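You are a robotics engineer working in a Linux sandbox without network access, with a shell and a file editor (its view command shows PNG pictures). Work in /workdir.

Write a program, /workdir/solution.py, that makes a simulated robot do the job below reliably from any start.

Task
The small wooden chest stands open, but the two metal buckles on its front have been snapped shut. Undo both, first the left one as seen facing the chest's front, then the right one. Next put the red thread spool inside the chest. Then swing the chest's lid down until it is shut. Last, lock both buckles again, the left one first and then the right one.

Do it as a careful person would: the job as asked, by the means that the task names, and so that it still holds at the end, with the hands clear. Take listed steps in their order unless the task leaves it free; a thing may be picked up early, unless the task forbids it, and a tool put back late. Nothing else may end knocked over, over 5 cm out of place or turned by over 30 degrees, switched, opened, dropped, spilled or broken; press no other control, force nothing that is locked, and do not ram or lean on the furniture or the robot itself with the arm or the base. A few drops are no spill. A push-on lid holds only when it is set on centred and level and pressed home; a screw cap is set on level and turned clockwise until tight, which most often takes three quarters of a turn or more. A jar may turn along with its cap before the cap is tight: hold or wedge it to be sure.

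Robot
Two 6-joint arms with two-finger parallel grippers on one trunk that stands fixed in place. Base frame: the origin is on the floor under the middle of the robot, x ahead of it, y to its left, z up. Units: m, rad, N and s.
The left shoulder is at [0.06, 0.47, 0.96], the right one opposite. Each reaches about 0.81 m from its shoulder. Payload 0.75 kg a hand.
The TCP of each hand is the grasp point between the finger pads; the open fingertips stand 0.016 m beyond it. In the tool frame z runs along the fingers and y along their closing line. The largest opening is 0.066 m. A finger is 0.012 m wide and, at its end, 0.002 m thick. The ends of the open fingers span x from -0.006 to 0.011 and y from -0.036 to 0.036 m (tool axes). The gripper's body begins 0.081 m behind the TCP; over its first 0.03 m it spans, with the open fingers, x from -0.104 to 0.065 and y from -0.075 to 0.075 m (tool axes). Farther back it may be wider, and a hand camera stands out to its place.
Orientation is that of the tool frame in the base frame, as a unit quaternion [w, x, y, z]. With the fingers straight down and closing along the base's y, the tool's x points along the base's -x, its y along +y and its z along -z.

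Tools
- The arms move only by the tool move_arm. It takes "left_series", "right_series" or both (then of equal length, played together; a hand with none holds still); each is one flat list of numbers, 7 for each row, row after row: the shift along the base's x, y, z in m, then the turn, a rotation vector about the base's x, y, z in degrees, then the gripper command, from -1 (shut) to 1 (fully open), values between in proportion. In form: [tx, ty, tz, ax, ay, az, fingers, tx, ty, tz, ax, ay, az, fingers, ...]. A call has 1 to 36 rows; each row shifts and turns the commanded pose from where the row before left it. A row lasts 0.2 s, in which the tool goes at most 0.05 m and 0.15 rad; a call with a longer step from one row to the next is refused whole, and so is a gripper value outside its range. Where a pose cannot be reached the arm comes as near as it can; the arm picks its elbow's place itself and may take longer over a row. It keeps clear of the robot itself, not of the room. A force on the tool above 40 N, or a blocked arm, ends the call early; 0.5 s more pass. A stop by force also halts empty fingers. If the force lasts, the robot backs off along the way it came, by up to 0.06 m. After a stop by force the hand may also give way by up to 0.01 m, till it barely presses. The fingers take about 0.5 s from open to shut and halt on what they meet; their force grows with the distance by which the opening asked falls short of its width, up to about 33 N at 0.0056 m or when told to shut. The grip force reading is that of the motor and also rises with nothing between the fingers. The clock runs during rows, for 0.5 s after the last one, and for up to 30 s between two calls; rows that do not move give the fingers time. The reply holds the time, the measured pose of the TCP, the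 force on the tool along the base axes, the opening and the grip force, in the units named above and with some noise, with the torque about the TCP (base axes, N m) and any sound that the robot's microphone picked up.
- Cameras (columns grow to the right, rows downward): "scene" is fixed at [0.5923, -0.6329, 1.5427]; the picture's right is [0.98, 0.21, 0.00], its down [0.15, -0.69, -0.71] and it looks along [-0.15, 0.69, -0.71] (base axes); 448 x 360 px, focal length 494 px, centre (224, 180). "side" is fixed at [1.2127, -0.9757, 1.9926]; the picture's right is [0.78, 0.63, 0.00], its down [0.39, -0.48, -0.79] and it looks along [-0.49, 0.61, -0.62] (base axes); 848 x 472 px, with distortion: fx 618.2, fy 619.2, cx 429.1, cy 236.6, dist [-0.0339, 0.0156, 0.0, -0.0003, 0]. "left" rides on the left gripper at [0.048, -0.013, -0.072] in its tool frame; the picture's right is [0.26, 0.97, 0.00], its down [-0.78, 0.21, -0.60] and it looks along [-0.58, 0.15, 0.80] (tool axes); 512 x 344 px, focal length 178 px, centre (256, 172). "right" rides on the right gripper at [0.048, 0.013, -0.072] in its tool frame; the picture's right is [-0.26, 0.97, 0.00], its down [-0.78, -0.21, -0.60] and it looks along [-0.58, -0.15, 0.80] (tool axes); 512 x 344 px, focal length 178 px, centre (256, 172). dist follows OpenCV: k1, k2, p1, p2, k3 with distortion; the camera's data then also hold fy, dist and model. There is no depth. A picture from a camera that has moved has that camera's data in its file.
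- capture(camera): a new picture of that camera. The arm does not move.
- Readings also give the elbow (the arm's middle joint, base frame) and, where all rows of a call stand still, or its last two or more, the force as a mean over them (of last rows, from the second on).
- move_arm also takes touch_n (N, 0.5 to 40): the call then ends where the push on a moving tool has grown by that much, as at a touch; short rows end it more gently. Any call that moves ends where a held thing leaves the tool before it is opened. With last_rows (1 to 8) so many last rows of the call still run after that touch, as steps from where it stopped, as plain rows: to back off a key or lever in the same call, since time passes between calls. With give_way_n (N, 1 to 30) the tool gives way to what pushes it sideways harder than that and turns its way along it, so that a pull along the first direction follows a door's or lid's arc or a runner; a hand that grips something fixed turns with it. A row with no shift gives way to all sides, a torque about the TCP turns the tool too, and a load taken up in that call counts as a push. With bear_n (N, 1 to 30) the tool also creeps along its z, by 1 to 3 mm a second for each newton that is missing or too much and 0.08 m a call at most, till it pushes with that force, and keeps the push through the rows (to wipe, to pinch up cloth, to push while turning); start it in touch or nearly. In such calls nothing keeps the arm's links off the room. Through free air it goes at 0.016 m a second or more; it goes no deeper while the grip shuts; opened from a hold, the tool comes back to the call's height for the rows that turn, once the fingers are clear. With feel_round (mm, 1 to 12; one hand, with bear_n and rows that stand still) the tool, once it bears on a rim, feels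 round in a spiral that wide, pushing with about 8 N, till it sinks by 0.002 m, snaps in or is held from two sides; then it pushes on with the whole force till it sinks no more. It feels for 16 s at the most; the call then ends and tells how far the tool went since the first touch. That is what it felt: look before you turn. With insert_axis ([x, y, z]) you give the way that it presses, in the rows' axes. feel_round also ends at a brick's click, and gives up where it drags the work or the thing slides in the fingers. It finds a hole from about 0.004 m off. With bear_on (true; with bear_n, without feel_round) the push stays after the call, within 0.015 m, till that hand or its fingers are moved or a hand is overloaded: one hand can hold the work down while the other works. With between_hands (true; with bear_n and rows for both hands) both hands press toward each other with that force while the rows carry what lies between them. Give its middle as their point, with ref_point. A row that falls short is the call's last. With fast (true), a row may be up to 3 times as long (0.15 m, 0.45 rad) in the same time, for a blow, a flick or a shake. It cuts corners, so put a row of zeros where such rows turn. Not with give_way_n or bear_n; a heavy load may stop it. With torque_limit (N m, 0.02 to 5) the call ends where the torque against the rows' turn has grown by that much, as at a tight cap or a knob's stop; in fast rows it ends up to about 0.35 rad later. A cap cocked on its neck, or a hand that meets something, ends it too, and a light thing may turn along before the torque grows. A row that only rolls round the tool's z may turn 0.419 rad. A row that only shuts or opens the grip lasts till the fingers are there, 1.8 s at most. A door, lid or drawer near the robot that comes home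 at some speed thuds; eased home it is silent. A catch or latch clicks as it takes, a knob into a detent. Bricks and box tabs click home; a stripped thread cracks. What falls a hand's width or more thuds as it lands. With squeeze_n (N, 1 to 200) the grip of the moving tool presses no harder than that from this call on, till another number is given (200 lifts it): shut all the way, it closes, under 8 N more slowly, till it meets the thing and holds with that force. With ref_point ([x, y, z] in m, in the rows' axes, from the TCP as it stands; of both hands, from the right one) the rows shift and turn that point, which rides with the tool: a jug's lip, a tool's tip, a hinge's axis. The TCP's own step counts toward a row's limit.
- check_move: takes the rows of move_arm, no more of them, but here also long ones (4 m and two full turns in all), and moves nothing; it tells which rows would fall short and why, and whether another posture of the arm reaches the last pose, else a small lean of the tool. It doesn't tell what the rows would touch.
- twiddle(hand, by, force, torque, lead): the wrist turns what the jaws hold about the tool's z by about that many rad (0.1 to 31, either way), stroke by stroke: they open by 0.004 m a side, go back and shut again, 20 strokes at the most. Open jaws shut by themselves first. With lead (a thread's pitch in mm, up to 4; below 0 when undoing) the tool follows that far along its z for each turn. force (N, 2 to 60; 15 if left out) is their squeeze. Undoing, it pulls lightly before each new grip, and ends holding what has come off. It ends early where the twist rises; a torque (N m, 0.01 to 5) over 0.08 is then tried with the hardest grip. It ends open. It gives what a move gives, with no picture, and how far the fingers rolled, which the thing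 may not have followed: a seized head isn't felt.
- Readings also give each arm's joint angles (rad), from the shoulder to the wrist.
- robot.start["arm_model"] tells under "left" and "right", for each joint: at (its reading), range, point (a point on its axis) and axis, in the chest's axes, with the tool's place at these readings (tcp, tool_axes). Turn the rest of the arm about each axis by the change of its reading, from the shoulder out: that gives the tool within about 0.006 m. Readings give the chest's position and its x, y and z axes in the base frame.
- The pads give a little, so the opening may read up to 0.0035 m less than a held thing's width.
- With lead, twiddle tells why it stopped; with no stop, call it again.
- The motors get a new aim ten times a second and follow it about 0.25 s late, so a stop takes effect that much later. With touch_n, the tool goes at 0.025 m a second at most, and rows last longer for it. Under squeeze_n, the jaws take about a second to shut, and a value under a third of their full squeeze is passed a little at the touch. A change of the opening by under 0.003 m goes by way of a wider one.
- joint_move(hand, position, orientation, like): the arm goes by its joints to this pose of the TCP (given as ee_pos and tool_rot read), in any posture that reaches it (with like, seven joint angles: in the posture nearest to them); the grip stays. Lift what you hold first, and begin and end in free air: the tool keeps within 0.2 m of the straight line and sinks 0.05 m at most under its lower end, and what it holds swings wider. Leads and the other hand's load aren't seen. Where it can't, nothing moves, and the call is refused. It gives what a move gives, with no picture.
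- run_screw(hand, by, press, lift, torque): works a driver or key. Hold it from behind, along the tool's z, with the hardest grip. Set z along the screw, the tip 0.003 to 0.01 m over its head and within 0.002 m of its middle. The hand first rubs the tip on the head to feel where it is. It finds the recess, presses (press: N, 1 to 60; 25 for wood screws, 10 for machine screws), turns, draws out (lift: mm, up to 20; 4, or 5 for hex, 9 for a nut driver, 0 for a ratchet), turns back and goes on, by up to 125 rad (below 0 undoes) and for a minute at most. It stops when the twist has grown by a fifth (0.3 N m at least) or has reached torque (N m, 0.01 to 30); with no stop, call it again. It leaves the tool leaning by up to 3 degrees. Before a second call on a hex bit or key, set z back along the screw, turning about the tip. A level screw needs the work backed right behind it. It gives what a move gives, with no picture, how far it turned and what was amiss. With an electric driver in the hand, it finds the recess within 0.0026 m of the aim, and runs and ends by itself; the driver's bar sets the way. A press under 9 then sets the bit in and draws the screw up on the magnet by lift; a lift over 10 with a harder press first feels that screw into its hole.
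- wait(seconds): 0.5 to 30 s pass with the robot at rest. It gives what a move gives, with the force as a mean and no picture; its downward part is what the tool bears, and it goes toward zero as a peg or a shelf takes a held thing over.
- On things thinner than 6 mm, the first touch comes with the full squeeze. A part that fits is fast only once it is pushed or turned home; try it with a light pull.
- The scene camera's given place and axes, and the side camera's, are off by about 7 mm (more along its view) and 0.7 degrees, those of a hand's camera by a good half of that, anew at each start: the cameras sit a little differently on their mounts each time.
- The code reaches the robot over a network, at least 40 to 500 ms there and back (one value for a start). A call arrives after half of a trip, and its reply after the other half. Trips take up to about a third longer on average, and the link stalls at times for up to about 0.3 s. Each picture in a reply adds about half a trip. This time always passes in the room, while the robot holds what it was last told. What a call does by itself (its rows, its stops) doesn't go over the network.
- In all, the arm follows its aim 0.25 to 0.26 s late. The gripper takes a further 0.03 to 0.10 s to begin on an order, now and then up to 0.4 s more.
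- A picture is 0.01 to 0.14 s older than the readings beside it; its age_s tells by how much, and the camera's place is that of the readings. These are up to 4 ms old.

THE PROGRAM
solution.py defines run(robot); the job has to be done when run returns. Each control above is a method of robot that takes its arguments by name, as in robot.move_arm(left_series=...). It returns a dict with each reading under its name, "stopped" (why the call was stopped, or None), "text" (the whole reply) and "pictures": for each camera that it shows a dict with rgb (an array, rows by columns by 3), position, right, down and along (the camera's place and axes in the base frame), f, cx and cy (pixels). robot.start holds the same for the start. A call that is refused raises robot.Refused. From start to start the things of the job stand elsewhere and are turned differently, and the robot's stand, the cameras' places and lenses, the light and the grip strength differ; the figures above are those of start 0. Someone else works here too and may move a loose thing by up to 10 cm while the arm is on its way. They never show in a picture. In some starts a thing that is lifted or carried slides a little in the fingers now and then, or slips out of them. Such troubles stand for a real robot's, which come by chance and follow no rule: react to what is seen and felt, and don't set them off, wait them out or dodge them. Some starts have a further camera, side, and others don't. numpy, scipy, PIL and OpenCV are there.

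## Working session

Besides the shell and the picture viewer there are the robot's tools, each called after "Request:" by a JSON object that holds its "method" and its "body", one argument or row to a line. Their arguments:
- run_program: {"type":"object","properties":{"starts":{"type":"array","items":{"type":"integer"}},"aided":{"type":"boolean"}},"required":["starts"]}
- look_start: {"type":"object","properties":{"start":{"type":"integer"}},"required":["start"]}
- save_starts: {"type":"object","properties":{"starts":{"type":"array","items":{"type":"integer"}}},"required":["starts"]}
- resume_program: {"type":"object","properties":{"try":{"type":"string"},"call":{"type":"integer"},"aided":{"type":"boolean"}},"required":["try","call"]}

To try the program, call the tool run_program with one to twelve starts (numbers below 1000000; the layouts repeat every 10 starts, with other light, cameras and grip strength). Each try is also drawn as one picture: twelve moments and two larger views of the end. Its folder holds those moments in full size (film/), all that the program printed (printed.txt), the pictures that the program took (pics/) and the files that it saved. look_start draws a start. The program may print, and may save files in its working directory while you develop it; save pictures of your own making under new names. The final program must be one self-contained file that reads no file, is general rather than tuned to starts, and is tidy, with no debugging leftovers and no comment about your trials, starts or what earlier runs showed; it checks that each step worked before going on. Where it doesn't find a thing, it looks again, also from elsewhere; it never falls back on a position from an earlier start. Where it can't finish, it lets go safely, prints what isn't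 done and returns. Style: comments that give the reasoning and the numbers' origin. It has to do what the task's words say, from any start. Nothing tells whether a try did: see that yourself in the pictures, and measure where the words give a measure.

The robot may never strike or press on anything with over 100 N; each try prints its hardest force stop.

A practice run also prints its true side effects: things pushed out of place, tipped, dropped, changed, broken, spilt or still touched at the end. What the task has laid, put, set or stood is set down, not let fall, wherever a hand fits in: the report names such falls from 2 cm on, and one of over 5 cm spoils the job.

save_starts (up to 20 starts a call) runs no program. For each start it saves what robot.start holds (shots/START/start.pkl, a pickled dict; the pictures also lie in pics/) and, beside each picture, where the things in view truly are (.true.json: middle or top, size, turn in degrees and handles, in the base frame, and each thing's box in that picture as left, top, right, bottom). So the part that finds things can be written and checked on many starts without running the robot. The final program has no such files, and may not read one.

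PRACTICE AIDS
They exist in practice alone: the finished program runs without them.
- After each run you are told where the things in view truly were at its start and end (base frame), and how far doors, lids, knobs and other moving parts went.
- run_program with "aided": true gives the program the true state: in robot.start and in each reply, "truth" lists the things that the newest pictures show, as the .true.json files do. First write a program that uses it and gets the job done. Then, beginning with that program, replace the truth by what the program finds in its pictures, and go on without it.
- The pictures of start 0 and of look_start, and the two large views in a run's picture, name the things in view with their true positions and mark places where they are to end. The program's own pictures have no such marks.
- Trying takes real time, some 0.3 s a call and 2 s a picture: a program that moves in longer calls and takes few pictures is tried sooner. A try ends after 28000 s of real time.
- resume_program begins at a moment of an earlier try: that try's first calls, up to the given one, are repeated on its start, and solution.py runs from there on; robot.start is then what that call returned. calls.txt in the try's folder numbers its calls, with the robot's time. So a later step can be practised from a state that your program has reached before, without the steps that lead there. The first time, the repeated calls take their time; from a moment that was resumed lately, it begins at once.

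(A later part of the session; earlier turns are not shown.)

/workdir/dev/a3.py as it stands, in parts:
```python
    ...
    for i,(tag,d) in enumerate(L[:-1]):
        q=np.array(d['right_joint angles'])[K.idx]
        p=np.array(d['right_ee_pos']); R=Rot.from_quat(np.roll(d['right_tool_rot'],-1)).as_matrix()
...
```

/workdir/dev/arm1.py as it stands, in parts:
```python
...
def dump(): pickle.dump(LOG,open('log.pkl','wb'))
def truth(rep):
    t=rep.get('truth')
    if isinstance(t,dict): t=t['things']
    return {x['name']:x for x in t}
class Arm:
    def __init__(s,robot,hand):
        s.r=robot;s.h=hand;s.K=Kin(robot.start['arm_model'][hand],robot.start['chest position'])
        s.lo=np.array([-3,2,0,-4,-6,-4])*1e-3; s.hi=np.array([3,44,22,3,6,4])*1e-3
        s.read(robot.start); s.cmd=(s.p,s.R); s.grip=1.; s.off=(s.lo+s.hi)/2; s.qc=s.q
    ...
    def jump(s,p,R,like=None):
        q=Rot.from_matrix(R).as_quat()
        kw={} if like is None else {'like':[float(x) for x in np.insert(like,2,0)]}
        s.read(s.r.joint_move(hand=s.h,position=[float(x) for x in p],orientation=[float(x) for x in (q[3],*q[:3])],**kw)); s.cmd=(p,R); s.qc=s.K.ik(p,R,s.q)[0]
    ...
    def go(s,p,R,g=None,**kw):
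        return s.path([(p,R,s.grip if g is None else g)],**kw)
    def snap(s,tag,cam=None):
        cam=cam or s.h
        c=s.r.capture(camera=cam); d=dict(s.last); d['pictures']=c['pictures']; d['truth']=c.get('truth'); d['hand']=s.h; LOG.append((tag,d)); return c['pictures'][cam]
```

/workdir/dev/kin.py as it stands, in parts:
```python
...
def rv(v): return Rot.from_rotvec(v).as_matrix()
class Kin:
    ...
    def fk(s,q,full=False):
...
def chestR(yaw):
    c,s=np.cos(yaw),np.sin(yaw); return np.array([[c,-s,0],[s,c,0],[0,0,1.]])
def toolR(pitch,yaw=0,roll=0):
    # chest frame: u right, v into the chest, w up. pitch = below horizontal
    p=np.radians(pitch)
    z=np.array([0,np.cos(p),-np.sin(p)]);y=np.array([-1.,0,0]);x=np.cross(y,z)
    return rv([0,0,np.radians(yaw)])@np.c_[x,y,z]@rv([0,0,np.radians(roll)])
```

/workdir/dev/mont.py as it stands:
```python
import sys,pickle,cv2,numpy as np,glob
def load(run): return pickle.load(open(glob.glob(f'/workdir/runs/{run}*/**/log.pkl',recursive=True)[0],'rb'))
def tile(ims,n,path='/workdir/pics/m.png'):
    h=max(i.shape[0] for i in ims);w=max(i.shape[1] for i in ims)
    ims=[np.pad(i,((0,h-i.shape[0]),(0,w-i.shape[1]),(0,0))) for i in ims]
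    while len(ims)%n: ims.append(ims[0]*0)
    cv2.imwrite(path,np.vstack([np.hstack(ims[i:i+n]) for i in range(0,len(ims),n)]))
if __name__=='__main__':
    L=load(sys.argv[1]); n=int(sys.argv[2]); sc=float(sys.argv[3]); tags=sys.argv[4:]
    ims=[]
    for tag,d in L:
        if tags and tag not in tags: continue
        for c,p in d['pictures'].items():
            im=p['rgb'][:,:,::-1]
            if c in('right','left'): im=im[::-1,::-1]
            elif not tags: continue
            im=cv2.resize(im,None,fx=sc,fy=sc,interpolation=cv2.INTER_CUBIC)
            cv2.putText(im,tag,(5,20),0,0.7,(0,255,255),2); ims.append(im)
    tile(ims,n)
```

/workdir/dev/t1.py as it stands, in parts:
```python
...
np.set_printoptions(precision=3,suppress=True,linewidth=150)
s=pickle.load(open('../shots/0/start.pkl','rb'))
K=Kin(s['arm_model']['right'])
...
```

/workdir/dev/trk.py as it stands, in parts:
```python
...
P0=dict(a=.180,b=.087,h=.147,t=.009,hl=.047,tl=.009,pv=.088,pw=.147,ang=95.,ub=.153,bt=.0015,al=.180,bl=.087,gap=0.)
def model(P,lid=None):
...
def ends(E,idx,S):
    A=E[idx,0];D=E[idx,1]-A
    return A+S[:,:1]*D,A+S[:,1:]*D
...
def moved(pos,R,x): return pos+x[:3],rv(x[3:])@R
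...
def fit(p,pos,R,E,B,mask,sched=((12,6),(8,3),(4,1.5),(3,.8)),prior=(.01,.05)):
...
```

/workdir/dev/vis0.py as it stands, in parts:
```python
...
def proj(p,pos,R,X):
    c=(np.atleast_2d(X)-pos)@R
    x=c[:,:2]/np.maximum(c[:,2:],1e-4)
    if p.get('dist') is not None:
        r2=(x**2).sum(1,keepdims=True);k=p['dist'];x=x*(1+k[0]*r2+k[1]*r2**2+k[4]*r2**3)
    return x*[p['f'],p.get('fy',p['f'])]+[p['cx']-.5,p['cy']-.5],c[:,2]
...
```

View /workdir/pics/m.png

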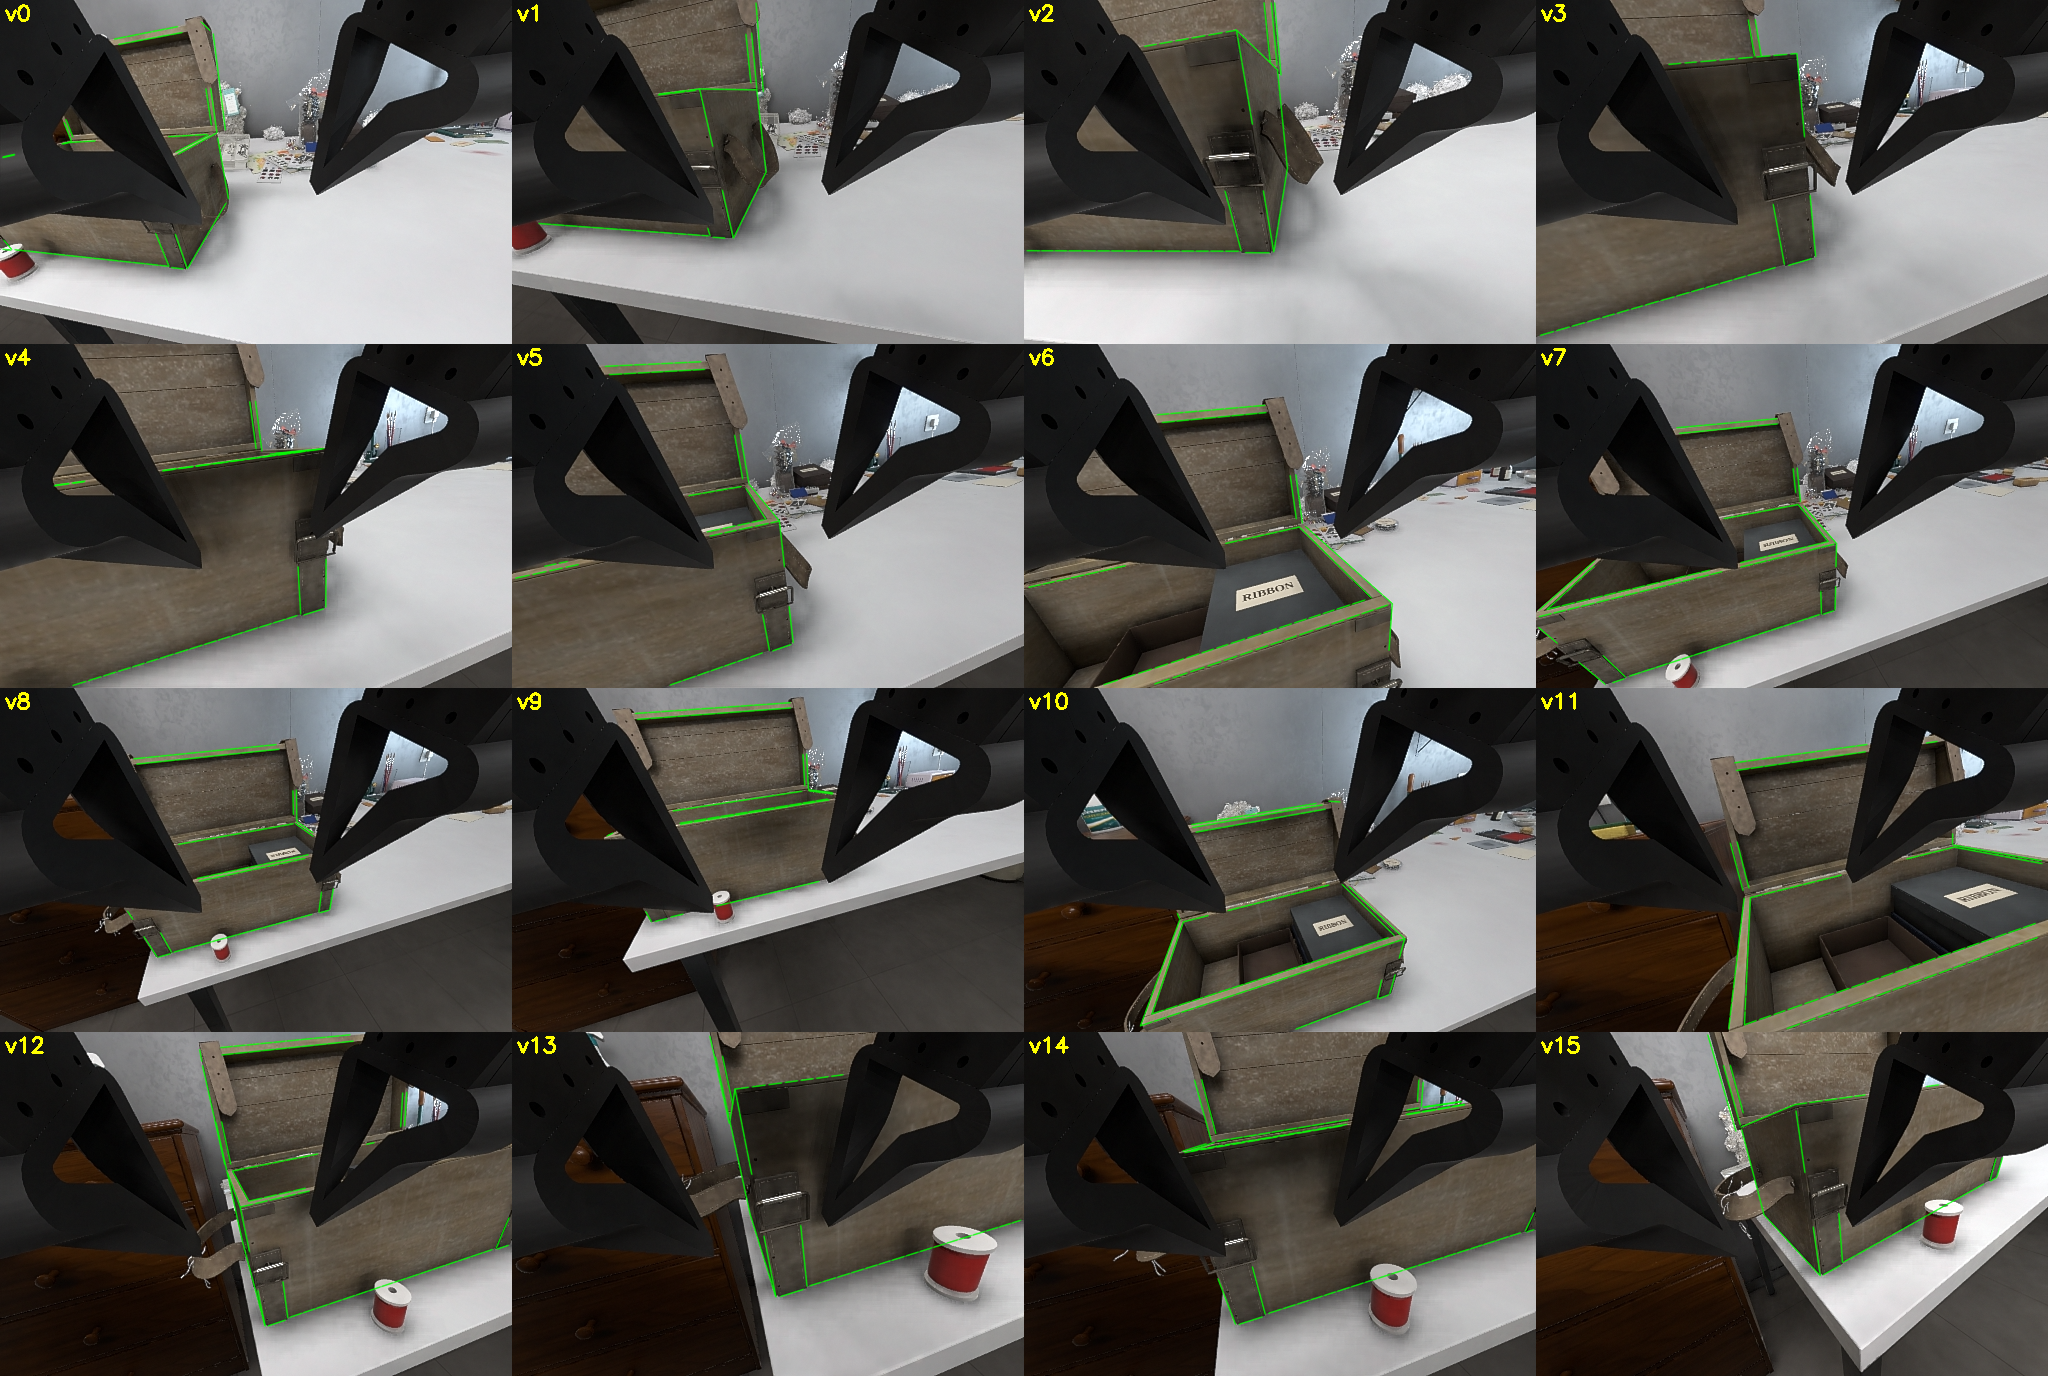

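```bash
cd /workdir/dev && cat > f2.py <<'EOF'
from mont import *
from trk import *
from scipy.sparse import lil_matrix
np.set_printoptions(precision=1,suppress=True,linewidth=180)
out,mask=pickle.load(open('f1.pkl','rb'))
P=dict(P0);keys='a b t hl tl pv pw ang ub bt al bl gap'.split()
sd=np.array([.003]*7+[.3]+[.003]*5)
poses=[(o[2],o[3]) for o in out];pics=[o[1]['pictures']['right'] for o in out]
for rnd in range(4):
    E,B=model(P);Is=[]
    for i,p in enumerate(pics):
        ps,Rr,I=fit(p,*poses[i],E,B,mask,((4,1.5),(3,.8)));poses[i]=(ps,Rr);Is.append(I)
    def res(x):
        Q=dict(P);Q.update(zip(keys,x[:len(keys)]));E,_=model(Q);r=[]
        for i,p in enumerate(pics):
            I=Is[i];ps,Rr=moved(*poses[i],x[len(keys)+6*i:][:6]);A,Bq=ends(E,I['idx'],I['S'])
            r.append((((proj(p,ps,Rr,A)[0]+proj(p,ps,Rr,Bq)[0])/2-I['pt'])*I['n']).sum(1)*np.sqrt(np.minimum(1,I['w']*5)))
        r.append((x[:len(keys)]-[P0[k] for k in keys])/sd)
        return np.concatenate(r)
    x0=np.r_[[P[k] for k in keys],np.zeros(6*len(pics))]
    n=sum(len(I['w']) for I in Is);Sp=lil_matrix((n+len(keys),len(x0)));Sp[:,:len(keys)]=1;k=0
    for i,I in enumerate(Is): Sp[k:k+len(I['w']),len(keys)+6*i:len(keys)+6*i+6]=1;k+=len(I['w'])
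    r=least_squares(res,x0,jac_sparsity=Sp,loss='cauchy',f_scale=.5,x_scale='jac',max_nfev=25)
    P.update(zip(keys,r.x));poses=[moved(*poses[i],r.x[len(keys)+6*i:][:6]) for i in range(len(pics))]
    print({k:round(float(v),4) for k,v in P.items()},np.median(np.abs(r.fun)),np.mean([I['score'] for I in Is]))
for o,(ps,Rr),I in zip(out,poses,Is): print(o[0],round(I['score'],2),(ps-o[4])*1000,np.degrees(Rot.from_matrix(Rr@o[5].T).as_rotvec()))
idx=np.concatenate([I['idx'] for I in Is]);w=np.concatenate([I['w'] for I in Is]);rr=np.concatenate([I['r'] for I in Is])
for i in range(len(E)): 
    if (idx==i).any(): print(i,E[i,0]*1000,E[i,1]*1000,(idx==i).sum(),w[idx==i].mean().round(2),np.median(np.abs(rr[idx==i])).round(2))
pickle.dump((P,[(o[0],o[1],*q,o[4],o[5]) for o,q in zip(out,poses)],mask),open('f2.pkl','wb'))
EOF
time python3 f2.py
```

```text
{'a': 0.1802, 'b': 0.0868, 'h': 0.147, 't': 0.0082, 'hl': 0.0353, 'tl': 0.0084, 'pv': 0.0878, 'pw': 0.1469, 'ang': 94.897, 'ub': 0.1529, 'bt': 0.0017, 'al': 0.1806, 'bl': 0.0868, 'gap': -0.0} 0.16127303305863744 0.7580006879935708
{'a': 0.1803, 'b': 0.0868, 'h': 0.147, 't': 0.008, 'hl': 0.0334, 'tl': 0.0083, 'pv': 0.0875, 'pw': 0.1469, 'ang': 94.8025, 'ub': 0.153, 'bt': 0.0016, 'al': 0.1809, 'bl': 0.0867, 'gap': -0.0005} 0.1458696498336763 0.8064964637810964
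{'a': 0.1804, 'b': 0.0867, 'h': 0.147, 't': 0.0079, 'hl': 0.033, 'tl': 0.0083, 'pv': 0.0873, 'pw': 0.1469, 'ang': 94.6771, 'ub': 0.1531, 'bt': 0.0015, 'al': 0.181, 'bl': 0.0866, 'gap': -0.0006} 0.1428695052661167 0.812375824803542
{'a': 0.1806, 'b': 0.0867, 'h': 0.147, 't': 0.0079, 'hl': 0.0328, 'tl': 0.0083, 'pv': 0.0872, 'pw': 0.1469, 'ang': 94.5574, 'ub': 0.1533, 'bt': 0.0014, 'al': 0.1811, 'bl': 0.0866, 'gap': -0.0006} 0.13505607716208312 0.8151460567755296
v0 0.76 [-3.7 -9.1  1.5] [ 1.5 -1.5 -1.7]
v1 0.73 [-1.9 -5.9  3.7] [ 0.8 -1.4 -1.3]
v2 0.76 [-3.3 -6.6  2.8] [ 1.4 -1.3 -1.4]
v3 0.88 [-3.9 -4.4  4.8] [ 1.4 -1.1 -1. ]
v4 0.81 [-5.2 -5.6  2.8] [ 2.5 -1.1 -0.9]
v5 0.83 [-5.  -5.9  4.3] [ 2.  -1.1 -1.1]
v6 0.86 [-5.2 -4.7  4.5] [ 2.3 -0.6 -0.9]
v7 0.85 [-9.2 -4.7  5.4] [ 2.  -1.3 -1.2]
v8 0.82 [-4.7 -4.2  4. ] [ 2.5 -0.2 -0.3]
v9 0.8 [-6.8 -4.  -0.5] [ 3.  -0.3 -0.5]
v10 0.86 [-6.2 -3.2  3.5] [ 2.5 -0.1 -0.7]
v11 0.88 [-7.9 -3.8  3.4] [3.1 0.7 0. ]
v12 0.84 [-8.9 -4.6  5. ] [2.5 1.1 0.3]
v13 0.83 [-9.6 -3.9  4.6] [2.3 1.2 0.4]
v14 0.7 [-9.8 -1.2  6.2] [1.6 0.6 0. ]
v15 0.8 [-10.2  -4.7   5.4] [2.  1.8 1. ]
v16 0.87 [-9.9 -5.   5.1] [2.4 1.4 0.6]
a 0.86 [-4.8 -3.9  5.7] [ 2.5  0.7 -0.1]
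in 0.83 [-6.  -2.2 12.4] [ 4.9  0.3 -0.7]
a2 0.85 [-5.3 -4.4  5.7] [ 2.5  0.8 -0. ]
b 0.84 [-8.5 -5.1  4.6] [2.5 1.2 0.3]
c 0.82 [-9.1 -4.8  3. ] [2.8 1.1 0.2]
d 0.8 [-8.7  3.7 12.3] [-0.9  1.2  0.2]
d2 0.77 [-11.8  -7.3   4.9] [1.  2.  1.4]
e 0.88 [-7.  -4.2  3.8] [2.7 0.7 0.1]
f 0.85 [-5.7 -4.1  3.6] [ 2.6 -0.2 -0.4]
g 0.84 [-4.6 -6.   3.3] [ 1.9 -1.3 -1.1]
h 0.84 [-2.2  0.2  9.3] [-0.7 -0.7 -0.6]
i 0.69 [-2.6 -7.3  2.1] [ 1.5 -1.3 -1.4]
j 0.71 [-1.9 -8.8  1.4] [ 0.6 -1.6 -1.9]
0 [-150.   -86.7    0. ] [150.  -86.7   0. ] 355 0.85 0.06
1 [-156.   -88.2    0. ] [-177.   -88.2    0. ] 24 0.92 0.08
2 [-180.4  -86.7  102. ] [-180.4  -86.7  147. ] 43 0.64 0.21
3 [-180.4  -87.5    0. ] [-180.4  -87.5   60. ] 49 0.79 0.18
4 [-180.4  -86.7    0. ] [-180.4   86.7    0. ] 48 0.95 0.08
5 [-180.4   86.7    0. ] [-180.4   86.7  147. ] 51 0.86 0.12
6 [-180.4  -86.7  147. ] [-180.4   86.7  147. ] 71 0.9 0.21
7 [-172.5  -78.8  147. ] [-172.5   78.8  147. ] 56 0.89 0.17
8 [-153.1  -88.2    2. ] [-153.1  -88.2   60. ] 49 0.68 0.12
9 [156.  -88.2   0. ] [177.  -88.2   0. ] 31 0.92 0.19
10 [180.4 -86.7 102. ] [180.4 -86.7 147. ] 59 0.7 0.16
11 [180.4 -87.5   0. ] [180.4 -87.5  60. ] 66 0.77 0.18
12 [180.4 -86.7   0. ] [180.4  86.7   0. ] 30 0.82 0.09
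13 [180.4  86.7   0. ] [180.4  86.7 147. ] 27 0.53 0.3
14 [180.4 -86.7 147. ] [180.4  86.7 147. ] 88 0.75 0.22
15 [172.5 -78.8 147. ] [172.5  78.8 147. ] 68 0.83 0.36
16 [153.1 -88.2   2. ] [153.1 -88.2  60. ] 70 0.72 0.15
17 [-180.4  -86.7  147. ] [180.4 -86.7 147. ] 293 0.85 0.16
18 [-172.5  -78.8  147. ] [172.5 -78.8 147. ] 247 0.88 0.13
19 [-172.5   78.8  147. ] [172.5  78.8 147. ] 171 0.83 0.2
20 [-150.   101.1  320.3] [150.  101.1 320.3] 169 0.6 0.14
21 [-150.   100.4  312. ] [150.  100.4 312. ] 170 0.95 0.1
22 [-150.   134.5  317.6] [150.  134.5 317.6] 30 0.65 0.2
23 [-181.    93.2  224. ] [-181.    86.9  147.6] 57 0.79 0.51
24 [-172.7   93.2  224. ] [-172.7   87.6  155.9] 50 0.92 0.14
25 [-181.   134.5  317.6] [-181.   120.4  144.9] 62 0.91 0.14
26 [-181.   101.1  320.3] [-181.   134.5  317.6] 3 0.7 0.12
27 [181.   93.2 224. ] [181.   86.9 147.6] 68 0.78 0.25
28 [172.7  93.2 224. ] [172.7  87.6 155.9] 64 0.83 0.22
29 [181.  134.5 317.6] [181.  120.4 144.9] 30 0.87 0.08
30 [181.  101.1 320.3] [181.  134.5 317.6] 2 0.48 0.01
real	0m32.174s
user	0m31.382s
sys	0m0.504s
```

```bash
cd /workdir/dev && sed -i 's/^P0=.*/P0=dict(a=.181,b=.087,h=.147,t=.008,hl=.033,tl=.0083,pv=.0878,pw=.147,ang=95.,ub=.1535,bt=.0015,al=.181,bl=.087,gap=0.)/' trk.py && cat > f3.py <<'EOF'
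from mont import *
from trk import *
np.set_printoptions(precision=1,suppress=True,linewidth=180)
P,out,mask=pickle.load(open('f2.pkl','rb'))
K=Kin(pickle.load(open('../shots/0/start.pkl','rb'))['arm_model']['right'])
C=chestR(np.radians(-45));o=np.array([0.565,-0.029,0.76])
E,B=model(P0);obs=[]
for t,d,ps,Rr,pos,R in out:
    p=d['pictures']['right'];ps,Rr,I=fit(p,ps,Rr,E,B,mask,((4,1.5),(3,.8)),(.05,.3))
    q=np.array(d['right_joint angles'])[K.idx]
    obs.append((t,p,q,ps,Rr,I,pos,R))
def pred(x,q,pos,R,mode):
    pos=o+C@pos;R=C@R
    p0,R0,Pj,A=K.fk(q,True)
    lever=np.array([np.cross(A[j],p0-Pj[j])[2] for j in range(6)])
    p1,R1=K.fk(q+x[:6]+(np.r_[0,x[12:14],0,x[14],0]*lever if mode else 0))
    c=R0.T@(pos-p0)+x[6:9];Rc=rv(x[9:12])@R0.T@R
    return C.T@(p1+R1@c-o),C.T@R1@Rc
for mode in (0,1):
  def res(x,show=False):
    r=[]
    for t,p,q,ps,Rr,I,pos,R in obs:
        a,b=pred(x,q,pos,R,mode);e=np.r_[a-ps,Rot.from_matrix(b@Rr.T).as_rotvec()]
        S=I['cov']+np.diag([.001]*3+[.004]*3)**2
        r.append(np.linalg.solve(np.linalg.cholesky(S),e))
        tip=lambda a,b:a+b@np.array([0,-.02,.1])
        if show: print(t,e[:3]*1000,np.degrees(e[3:]),(tip(a,b)-tip(ps,Rr))*1000)
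    return np.r_[np.concatenate(r),x/np.array([.03]*6+[.003]*3+[.006]*3+[.1]*3)]
  r=least_squares(res,np.zeros(15),loss='soft_l1');print(mode,r.cost,np.degrees(r.x[:6]),r.x[6:9]*1000,np.degrees(r.x[9:12]),r.x[12:]*1000)
res(r.x,True)
out2=[]
for t,p,q,ps,Rr,I,pos,R in obs:
    a,b=pred(r.x,q,pos,R,1);ps,Rr,I=fit(p,a,b,E,B,mask,((4,1.5),(3,.8)),(.0015,.005));out2.append((t,p,ps,Rr))
pickle.dump(out2,open('f3.pkl','wb'))
ims=[]
for t,p,ps,Rr in out2:
    if t in('v2','v3','v5','h','i','j','v13','v12','v14','v15','d','c'):
        u0=.166 if t in('v2','v3','v5','h','i','j') else -.166
        U,Wv=np.meshgrid(np.linspace(-.03,.03,301)+u0,np.linspace(.11,.04,351));X=np.c_[U.ravel(),np.full(U.size,-.091),Wv.ravel()]
        x=proj(p,ps,Rr,X)[0].reshape(351,301,2).astype('float32');im=cv2.remap(p['rgb'][:,:,::-1],x[...,0],x[...,1],cv2.INTER_CUBIC);im=(255*(im/255)**.6).astype('uint8')
        im[::50,:8]=(0,255,0);im[:8,::50]=(0,255,0);cv2.putText(im,t,(15,30),0,0.7,(0,255,255),2);ims.append(im)
tile(ims,6)
EOF
time python3 f3.py
```

```text
0 67.75786355608213 [ 0.1 -0.7  0.5 -0.5 -2.5  0.8] [ 6.7  6.7 -4.7] [-0.3 -0.1  0. ] [0. 0. 0.]
1 63.88209830777361 [ 0.1 -1.4  1.4 -0.4 -2.3  0.7] [ 6.6  6.6 -3.9] [-0.2  0.1  0. ] [-17.2  35.9  43. ]
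v0 [2.1 3.  1.8] [-0.3  0.2  0.2] [1.6 2.6 1.4]
v1 [-0.1 -1.5  0. ] [ 0.2 -0.1 -0.2] [ 0.4 -1.2  0.3]
v2 [1.  0.1 0.9] [-0.1 -0.1 -0. ] [1.2 0.  0.8]
v3 [-1.7  0.1 -0.8] [ 0.4 -0.2 -0.2] [-1.3  0.5 -0.2]
v4 [-0.6  1.3  1. ] [-0.3  0.1 -0. ] [-0.6  1.   0.5]
v5 [-1.1  1.5 -0.5] [ 0.1 -0.  -0. ] [-1.   1.5 -0.4]
v6 [-0.4  1.3 -1.7] [ 0.3 -0.2 -0.1] [-0.2  1.5 -1.2]
v7 [ 2.9  0.4 -2. ] [0.3 0.4 0.4] [ 1.9  0.8 -1.7]
v8 [-2.2  0.1 -0.8] [ 0.1 -0.1 -0.3] [-1.7  0.1 -0.7]
v9 [ 0.9 -0.7  3.7] [-0.4 -0.1 -0. ] [ 1.  -1.2  3.1]
v10 [-0.6 -0.5  0.1] [0.1 0.  0.1] [-0.7 -0.5  0.1]
v11 [-0.1  0.1  0.8] [-0.3 -0.   0. ] [-0.1 -0.2  0.4]
v12 [ 0.6 -0.1 -0.5] [0.1 0.1 0. ] [ 0.5 -0.  -0.3]
v13 [ 0.7 -0.3  0.8] [-0.1  0.1  0.1] [ 0.5 -0.4  0.6]
v14 [ 1.5 -3.5 -2. ] [1.2 0.2 0.2] [ 0.9 -2.3 -0.3]
v15 [-1.1  1.2 -0.5] [ 0.1 -0.2 -0.2] [-0.6  1.2 -0.2]
v16 [ 0.3  1.6 -0.2] [-0.   0.1 -0. ] [ 0.2  1.5 -0.3]
a [-2.6  0.2 -2. ] [ 0.1 -0.3 -0.2] [-1.9  0.3 -1.7]
in [-1.7 -0.6 -7.7] [-2.5 -0.3  0. ] [ -1.3  -3.7 -10.8]
a2 [-1.8  0.1 -2.3] [ 0.2 -0.2 -0.2] [-1.3  0.3 -2. ]
b [ 0.4  0.3 -0.2] [ 0.1 -0.  -0.1] [ 0.7  0.3 -0.1]
c [0.9 0.  1.8] [-0.4 -0.   0. ] [ 0.9 -0.4  1.3]
d [ 0.3 -8.5 -7.4] [ 3.3 -0.1  0.1] [ 0.3 -4.8 -2.8]
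d2 [0.3 0.1 0.6] [-0.4  0.  -0. ] [ 0.4 -0.2  0. ]
e [-0.2 -0.6  0.5] [-0. -0. -0.] [-0.2 -0.7  0.4]
f [-0.9 -0.3  0.2] [ 0.  -0.  -0.1] [-0.8 -0.3  0.2]
g [-1.3  0.9  0.5] [-0. -0.  0.] [-1.3  0.9  0.5]
h [-3.9 -5.2 -5.4] [ 2.6 -0.6 -0.5] [-2.5 -2.4 -1.7]
i [ 1.7 -0.1  1.6] [-0.3 -0.1 -0. ] [ 1.8 -0.5  1.2]
j [ 3.8  0.4 -0.1] [-0.2  0.3  0.3] [ 3.2  0.  -0.1]
real	0m25.397s
user	0m24.735s
sys	0m0.442s
```

View /workdir/pics/m.png

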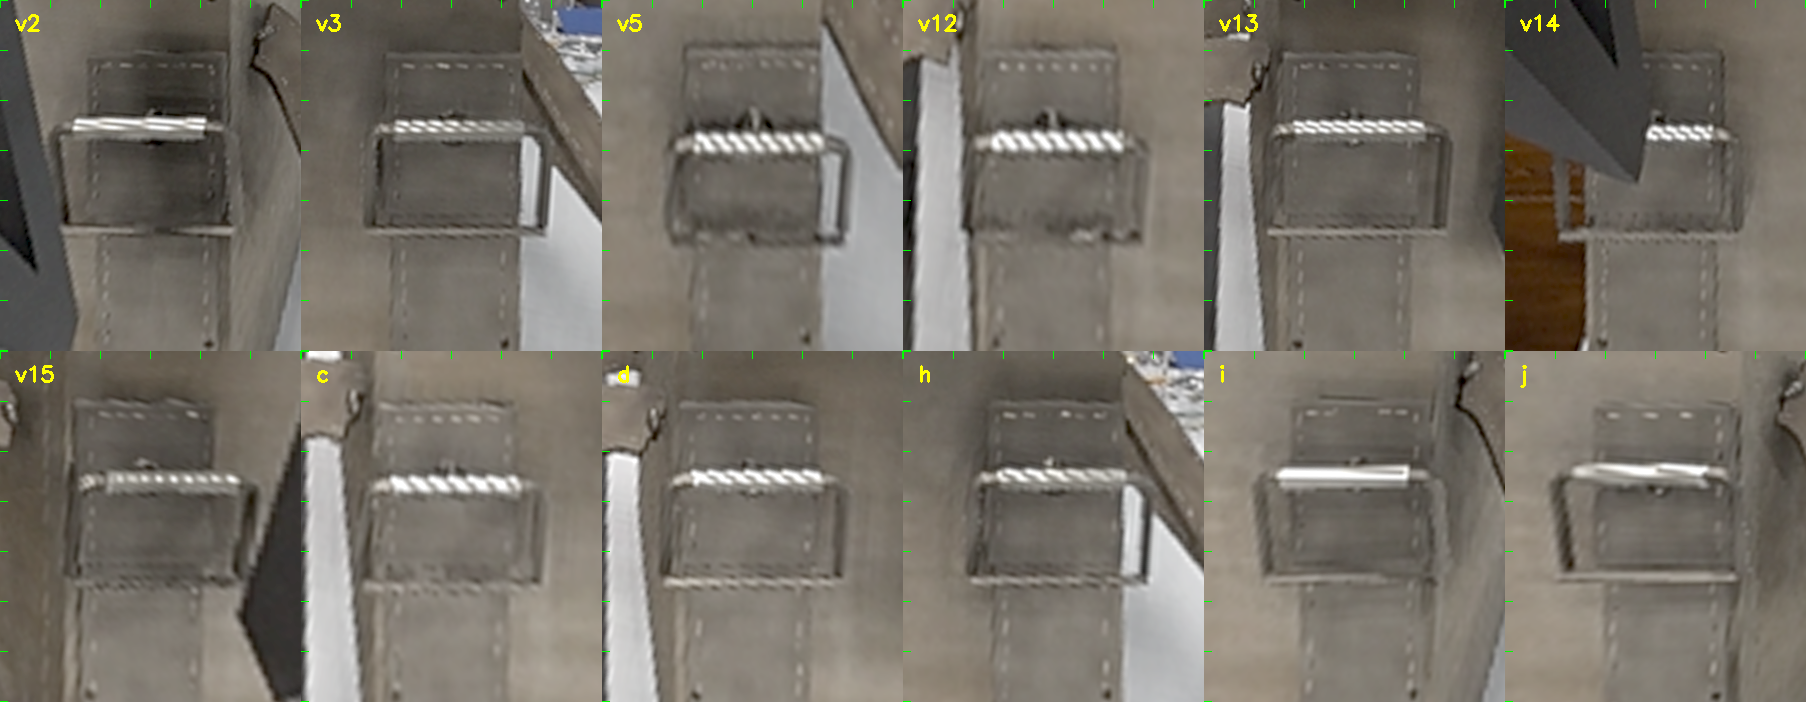

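```bash
cd /workdir/dev && cat > e4.py <<'EOF'
def run(robot):
  try:
    a=Arm(robot,'right'); l=Arm(robot,'left'); T=truth(robot.start)
    C=chestR(np.radians(T['wooden chest']['yaw'])); o=np.r_[T['wooden chest']['centre'][:2],0.76]
    W=lambda *a:o+C@np.array(a)
    a.jump(W(0.3,-0.17,0.15),C@toolR(70,-35))
    for g in (1,0.5,0,-0.5,-1):
        a.go(a.p,a.R,g,hold=3,learn=False); a.snap(f'f{g}'); print(g,a.gap)
    a.snap('sc','scene')
    # look at the right hand with the left camera
    a.jump(np.array([0.36,-0.03,1.12]),chestR(np.radians(-90))@toolR(90))
    l.jump(np.array([0.40,0.13,1.13]),chestR(np.radians(180))@toolR(60))
    for ang,g in ((-90,-1),(-90,1),(0,1),(0,-1)):
        a.go(np.array([0.36,-0.03,1.12]),chestR(np.radians(ang))@toolR(90),g,hold=3); l.last=a.last; l.snap(f'l{ang}{g}')
  finally: dump()
EOF
cat kin.py arm1.py e4.py > ../solution.py
```

```text
(no output)
```

Request:
{"method": "run_program", "body": {
  "starts": [0],
  "aided": true
}}

```text
start 0: the program crashed; ended at 13 s after 13 calls; force stops 0; side effects: none; picture: runs/006_start0/film.png
truly, at the start (base frame, m): left chest buckle middle [0.382, 0.023, 0.842], turned to 170.0 degrees (shut 170.0, open 0.0); right chest buckle middle [0.617, -0.212, 0.842], turned to 170.0 degrees (shut 170.0, open 0.0); thread spool middle [0.439, -0.073, 0.781], turned -19.0 degrees; wooden chest middle [0.565, -0.029, 0.833], turned -45.0 degrees; chest lid middle [0.65, 0.056, 0.992], turned to 95.0 degrees (shut 0.0, open 95.0); sponge middle [0.46, 0.544, 1.029]; water jug middle [0.346, 0.714, 1.085], turned 155.0 degrees; top right pine drawer middle [0.525, 0.592, 0.872], slid to 0.0 (shut 0.0, open 0.3); left lid strap middle [0.52, 0.154, 1.039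], turned to 88.0 degrees (shut 0.0, open -100.0); kettle switch middle [0.227, 0.881, 1.051], turned to 0.0 degrees (shut 0.0, open 14.0); left chest handle middle [0.391, 0.109, 0.845], turned to -0.2 degrees (shut -50.0, open 78.0); spray bottle trigger middle [0.582, 0.8, 1.238], turned to -0.0 degrees (shut 0.0, open 20.0)
truly, at the end (base frame, m): left chest buckle middle [0.382, 0.023, 0.842], turned to 170.0 degrees (shut 170.0, open 0.0); right chest buckle middle [0.617, -0.212, 0.842], turned to 170.0 degrees (shut 170.0, open 0.0); thread spool middle [0.439, -0.073, 0.781], turned -19.0 degrees; wooden chest middle [0.565, -0.029, 0.833], turned -45.0 degrees; chest lid middle [0.65, 0.056, 0.992], turned to 95.0 degrees (shut 0.0, open 95.0); right chest handle middle [0.692, -0.192, 0.829], turned to -50.0 degrees (shut -50.0, open 78.0); sponge middle [0.46, 0.544, 1.029]; notions box lid middle [0.641, -0.104, 0.863], turned -45.0 degrees; water jug middle [0.346, 0.714, 1.085], turned 155.0 degrees; notions box lid middle [0.641, -0.104, 0.811], turned -45.0 degrees; right lid strap middle [0.758, -0.084, 1.04], turned to 88.0 degrees (shut 0.0, open -100.0); top right pine drawer middle [0.525, 0.592, 0.872], slid to 0.0 (shut 0.0, open 0.3); notions box middle [0.548, -0.01, 0.793], turned -45.0 degrees; left lid strap middle [0.52, 0.154, 1.039], turned to 88.0 degrees (shut 0.0, open -100.0); kettle switch middle [0.227, 0.881, 1.051], turned to 0.0 degrees (shut 0.0, open 14.0); charm organiser right clip middle [0.823, 0.033, 0.788], turned to -0.0 degrees (shut 0.0, open 100.0)
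truly, parts that move: left chest buckle turns from 170 (shut) to 0 (open) degrees: 170 at the start, 170 to 170 on the way, 170 at the end; right chest buckle turns from 170 (shut) to 0 (open) degrees: 170 at the start, 170 to 170 on the way, 170 at the end; chest lid turns from 0 (shut) to 95 (open) degrees: 95 at the start, 95 to 95 on the way, 95 at the end; top right pine drawer slides from 0 (shut) to 300 (open) mm: 0 at the start, 0 to 0 on the way, 0 at the end; left lid strap turns from 0 (shut) to -100 (open) degrees: 88 at the start, 88 to 88 on the way, 88 at the end; kettle switch turns from 0 (shut) to 14 (open) degrees: 0 at the start, 0 to 0 on the way, 0 at the end; left chest handle turns from -50 (shut) to 78 (open) degrees: -0.2 at the start, -0.2 to -0.2 on the way, -0.2 at the end; spray bottle trigger turns from 0 (shut) to 20 (open) degrees: -0 at the start, -0 to -0 on the way, -0 at the end
1 0.0659
0.5 0.0501
0 0.0332
-0.5 0.0171
-1 0.0
Traceback (most recent call last):
  File "solution.py", line 112, in run
    a.jump(np.array([0.36,-0.03,1.12]),chestR(np.radians(-90))@toolR(90))
    ~~~~~~^^^^^^^^^^^^^^^^^^^^^^^^^^^^^^^^^^^^^^^^^^^^^^^^^^^^^^^^^^^^^^^
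  File "solution.py", line 66, in jump
    s.read(s.r.joint_move(hand=s.h,position=[float(x) for x in p],orientation=[float(x) for x in (q[3],*q[:3])],**kw)); s.cmd=(p,R); s.qc=s.K.ik(p,R,s.q)[0]
           ~~~~~~~~~~~~~~^^^^^^^^^^^^^^^^^^^^^^^^^^^^^^^^^^^^^^^^^^^^^^^^^^^^^^^^^^^^^^^^^^^^^^^^^^^^^^^^^^^^^^^^^^^^
Refused: it found no way there; nothing moved
```

```bash
cd /workdir/dev; python3 -c "
from mont import *
ims=[]
for t,d in load('006'):
    for c,p in d['pictures'].items():
        if c=='scene': continue
        im=p['rgb'][::-1,::-1,::-1];im=cv2.resize((255*(im/255)**.55).astype('uint8'),None,fx=1.25,fy=1.25);cv2.putText(im,t,(5,20),0,0.7,(0,255,255),2);ims.append(im)
tile(ims,3)"
```

```text
(no output)
```

View /workdir/pics/m.png

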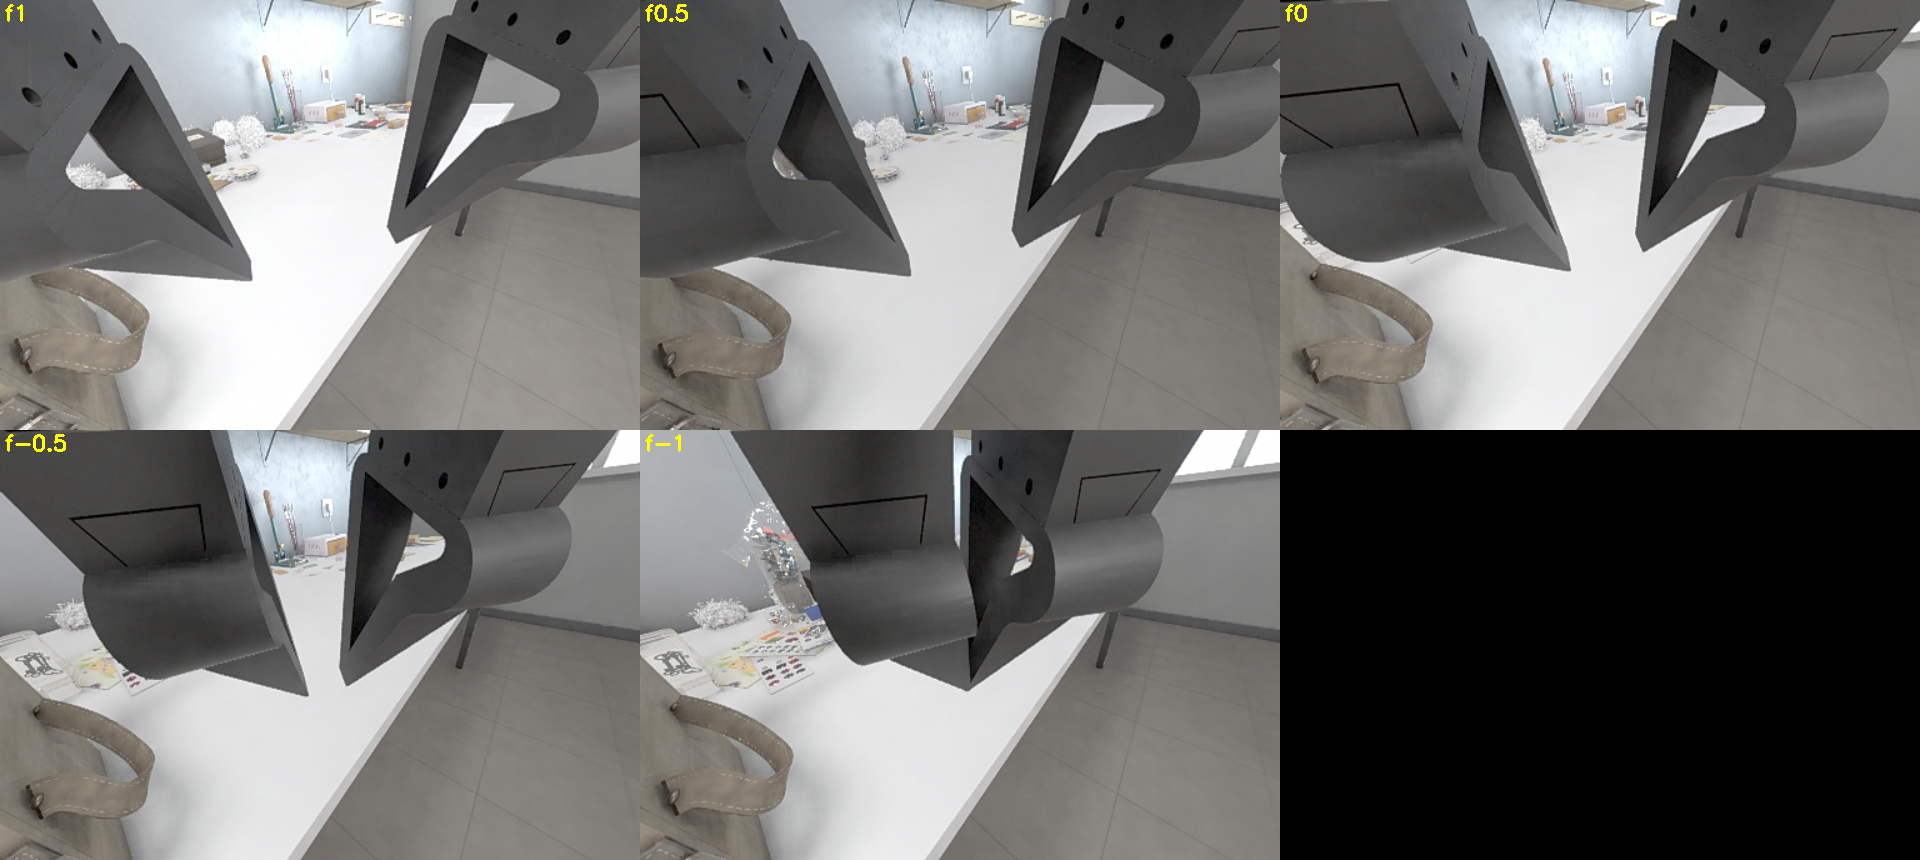

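```bash
cd /workdir/dev && python3 -c "
from mont import *
L=dict(load('006'));ims=[]
for t in ('f1','f0'):
    im=L[t]['pictures']['right']['rgb'][:,:,::-1];im=cv2.resize((255*(im/255)**.55).astype('uint8'),None,fx=3,fy=3,interpolation=cv2.INTER_CUBIC)
    for x in range(0,512,50): cv2.line(im,(x*3+1,0),(x*3+1,1031),(0,255,0),1);cv2.putText(im,str(x),(x*3+3,255),0,0.5,(0,0,255),1)
    for y in range(0,344,50): cv2.line(im,(0,y*3+1),(1535,y*3+1),(0,255,0),1);cv2.putText(im,str(y),(700,y*3),0,0.5,(0,0,255),1)
    ims.append(im[240:])
tile(ims,1)"
```

```text
(no output)
```

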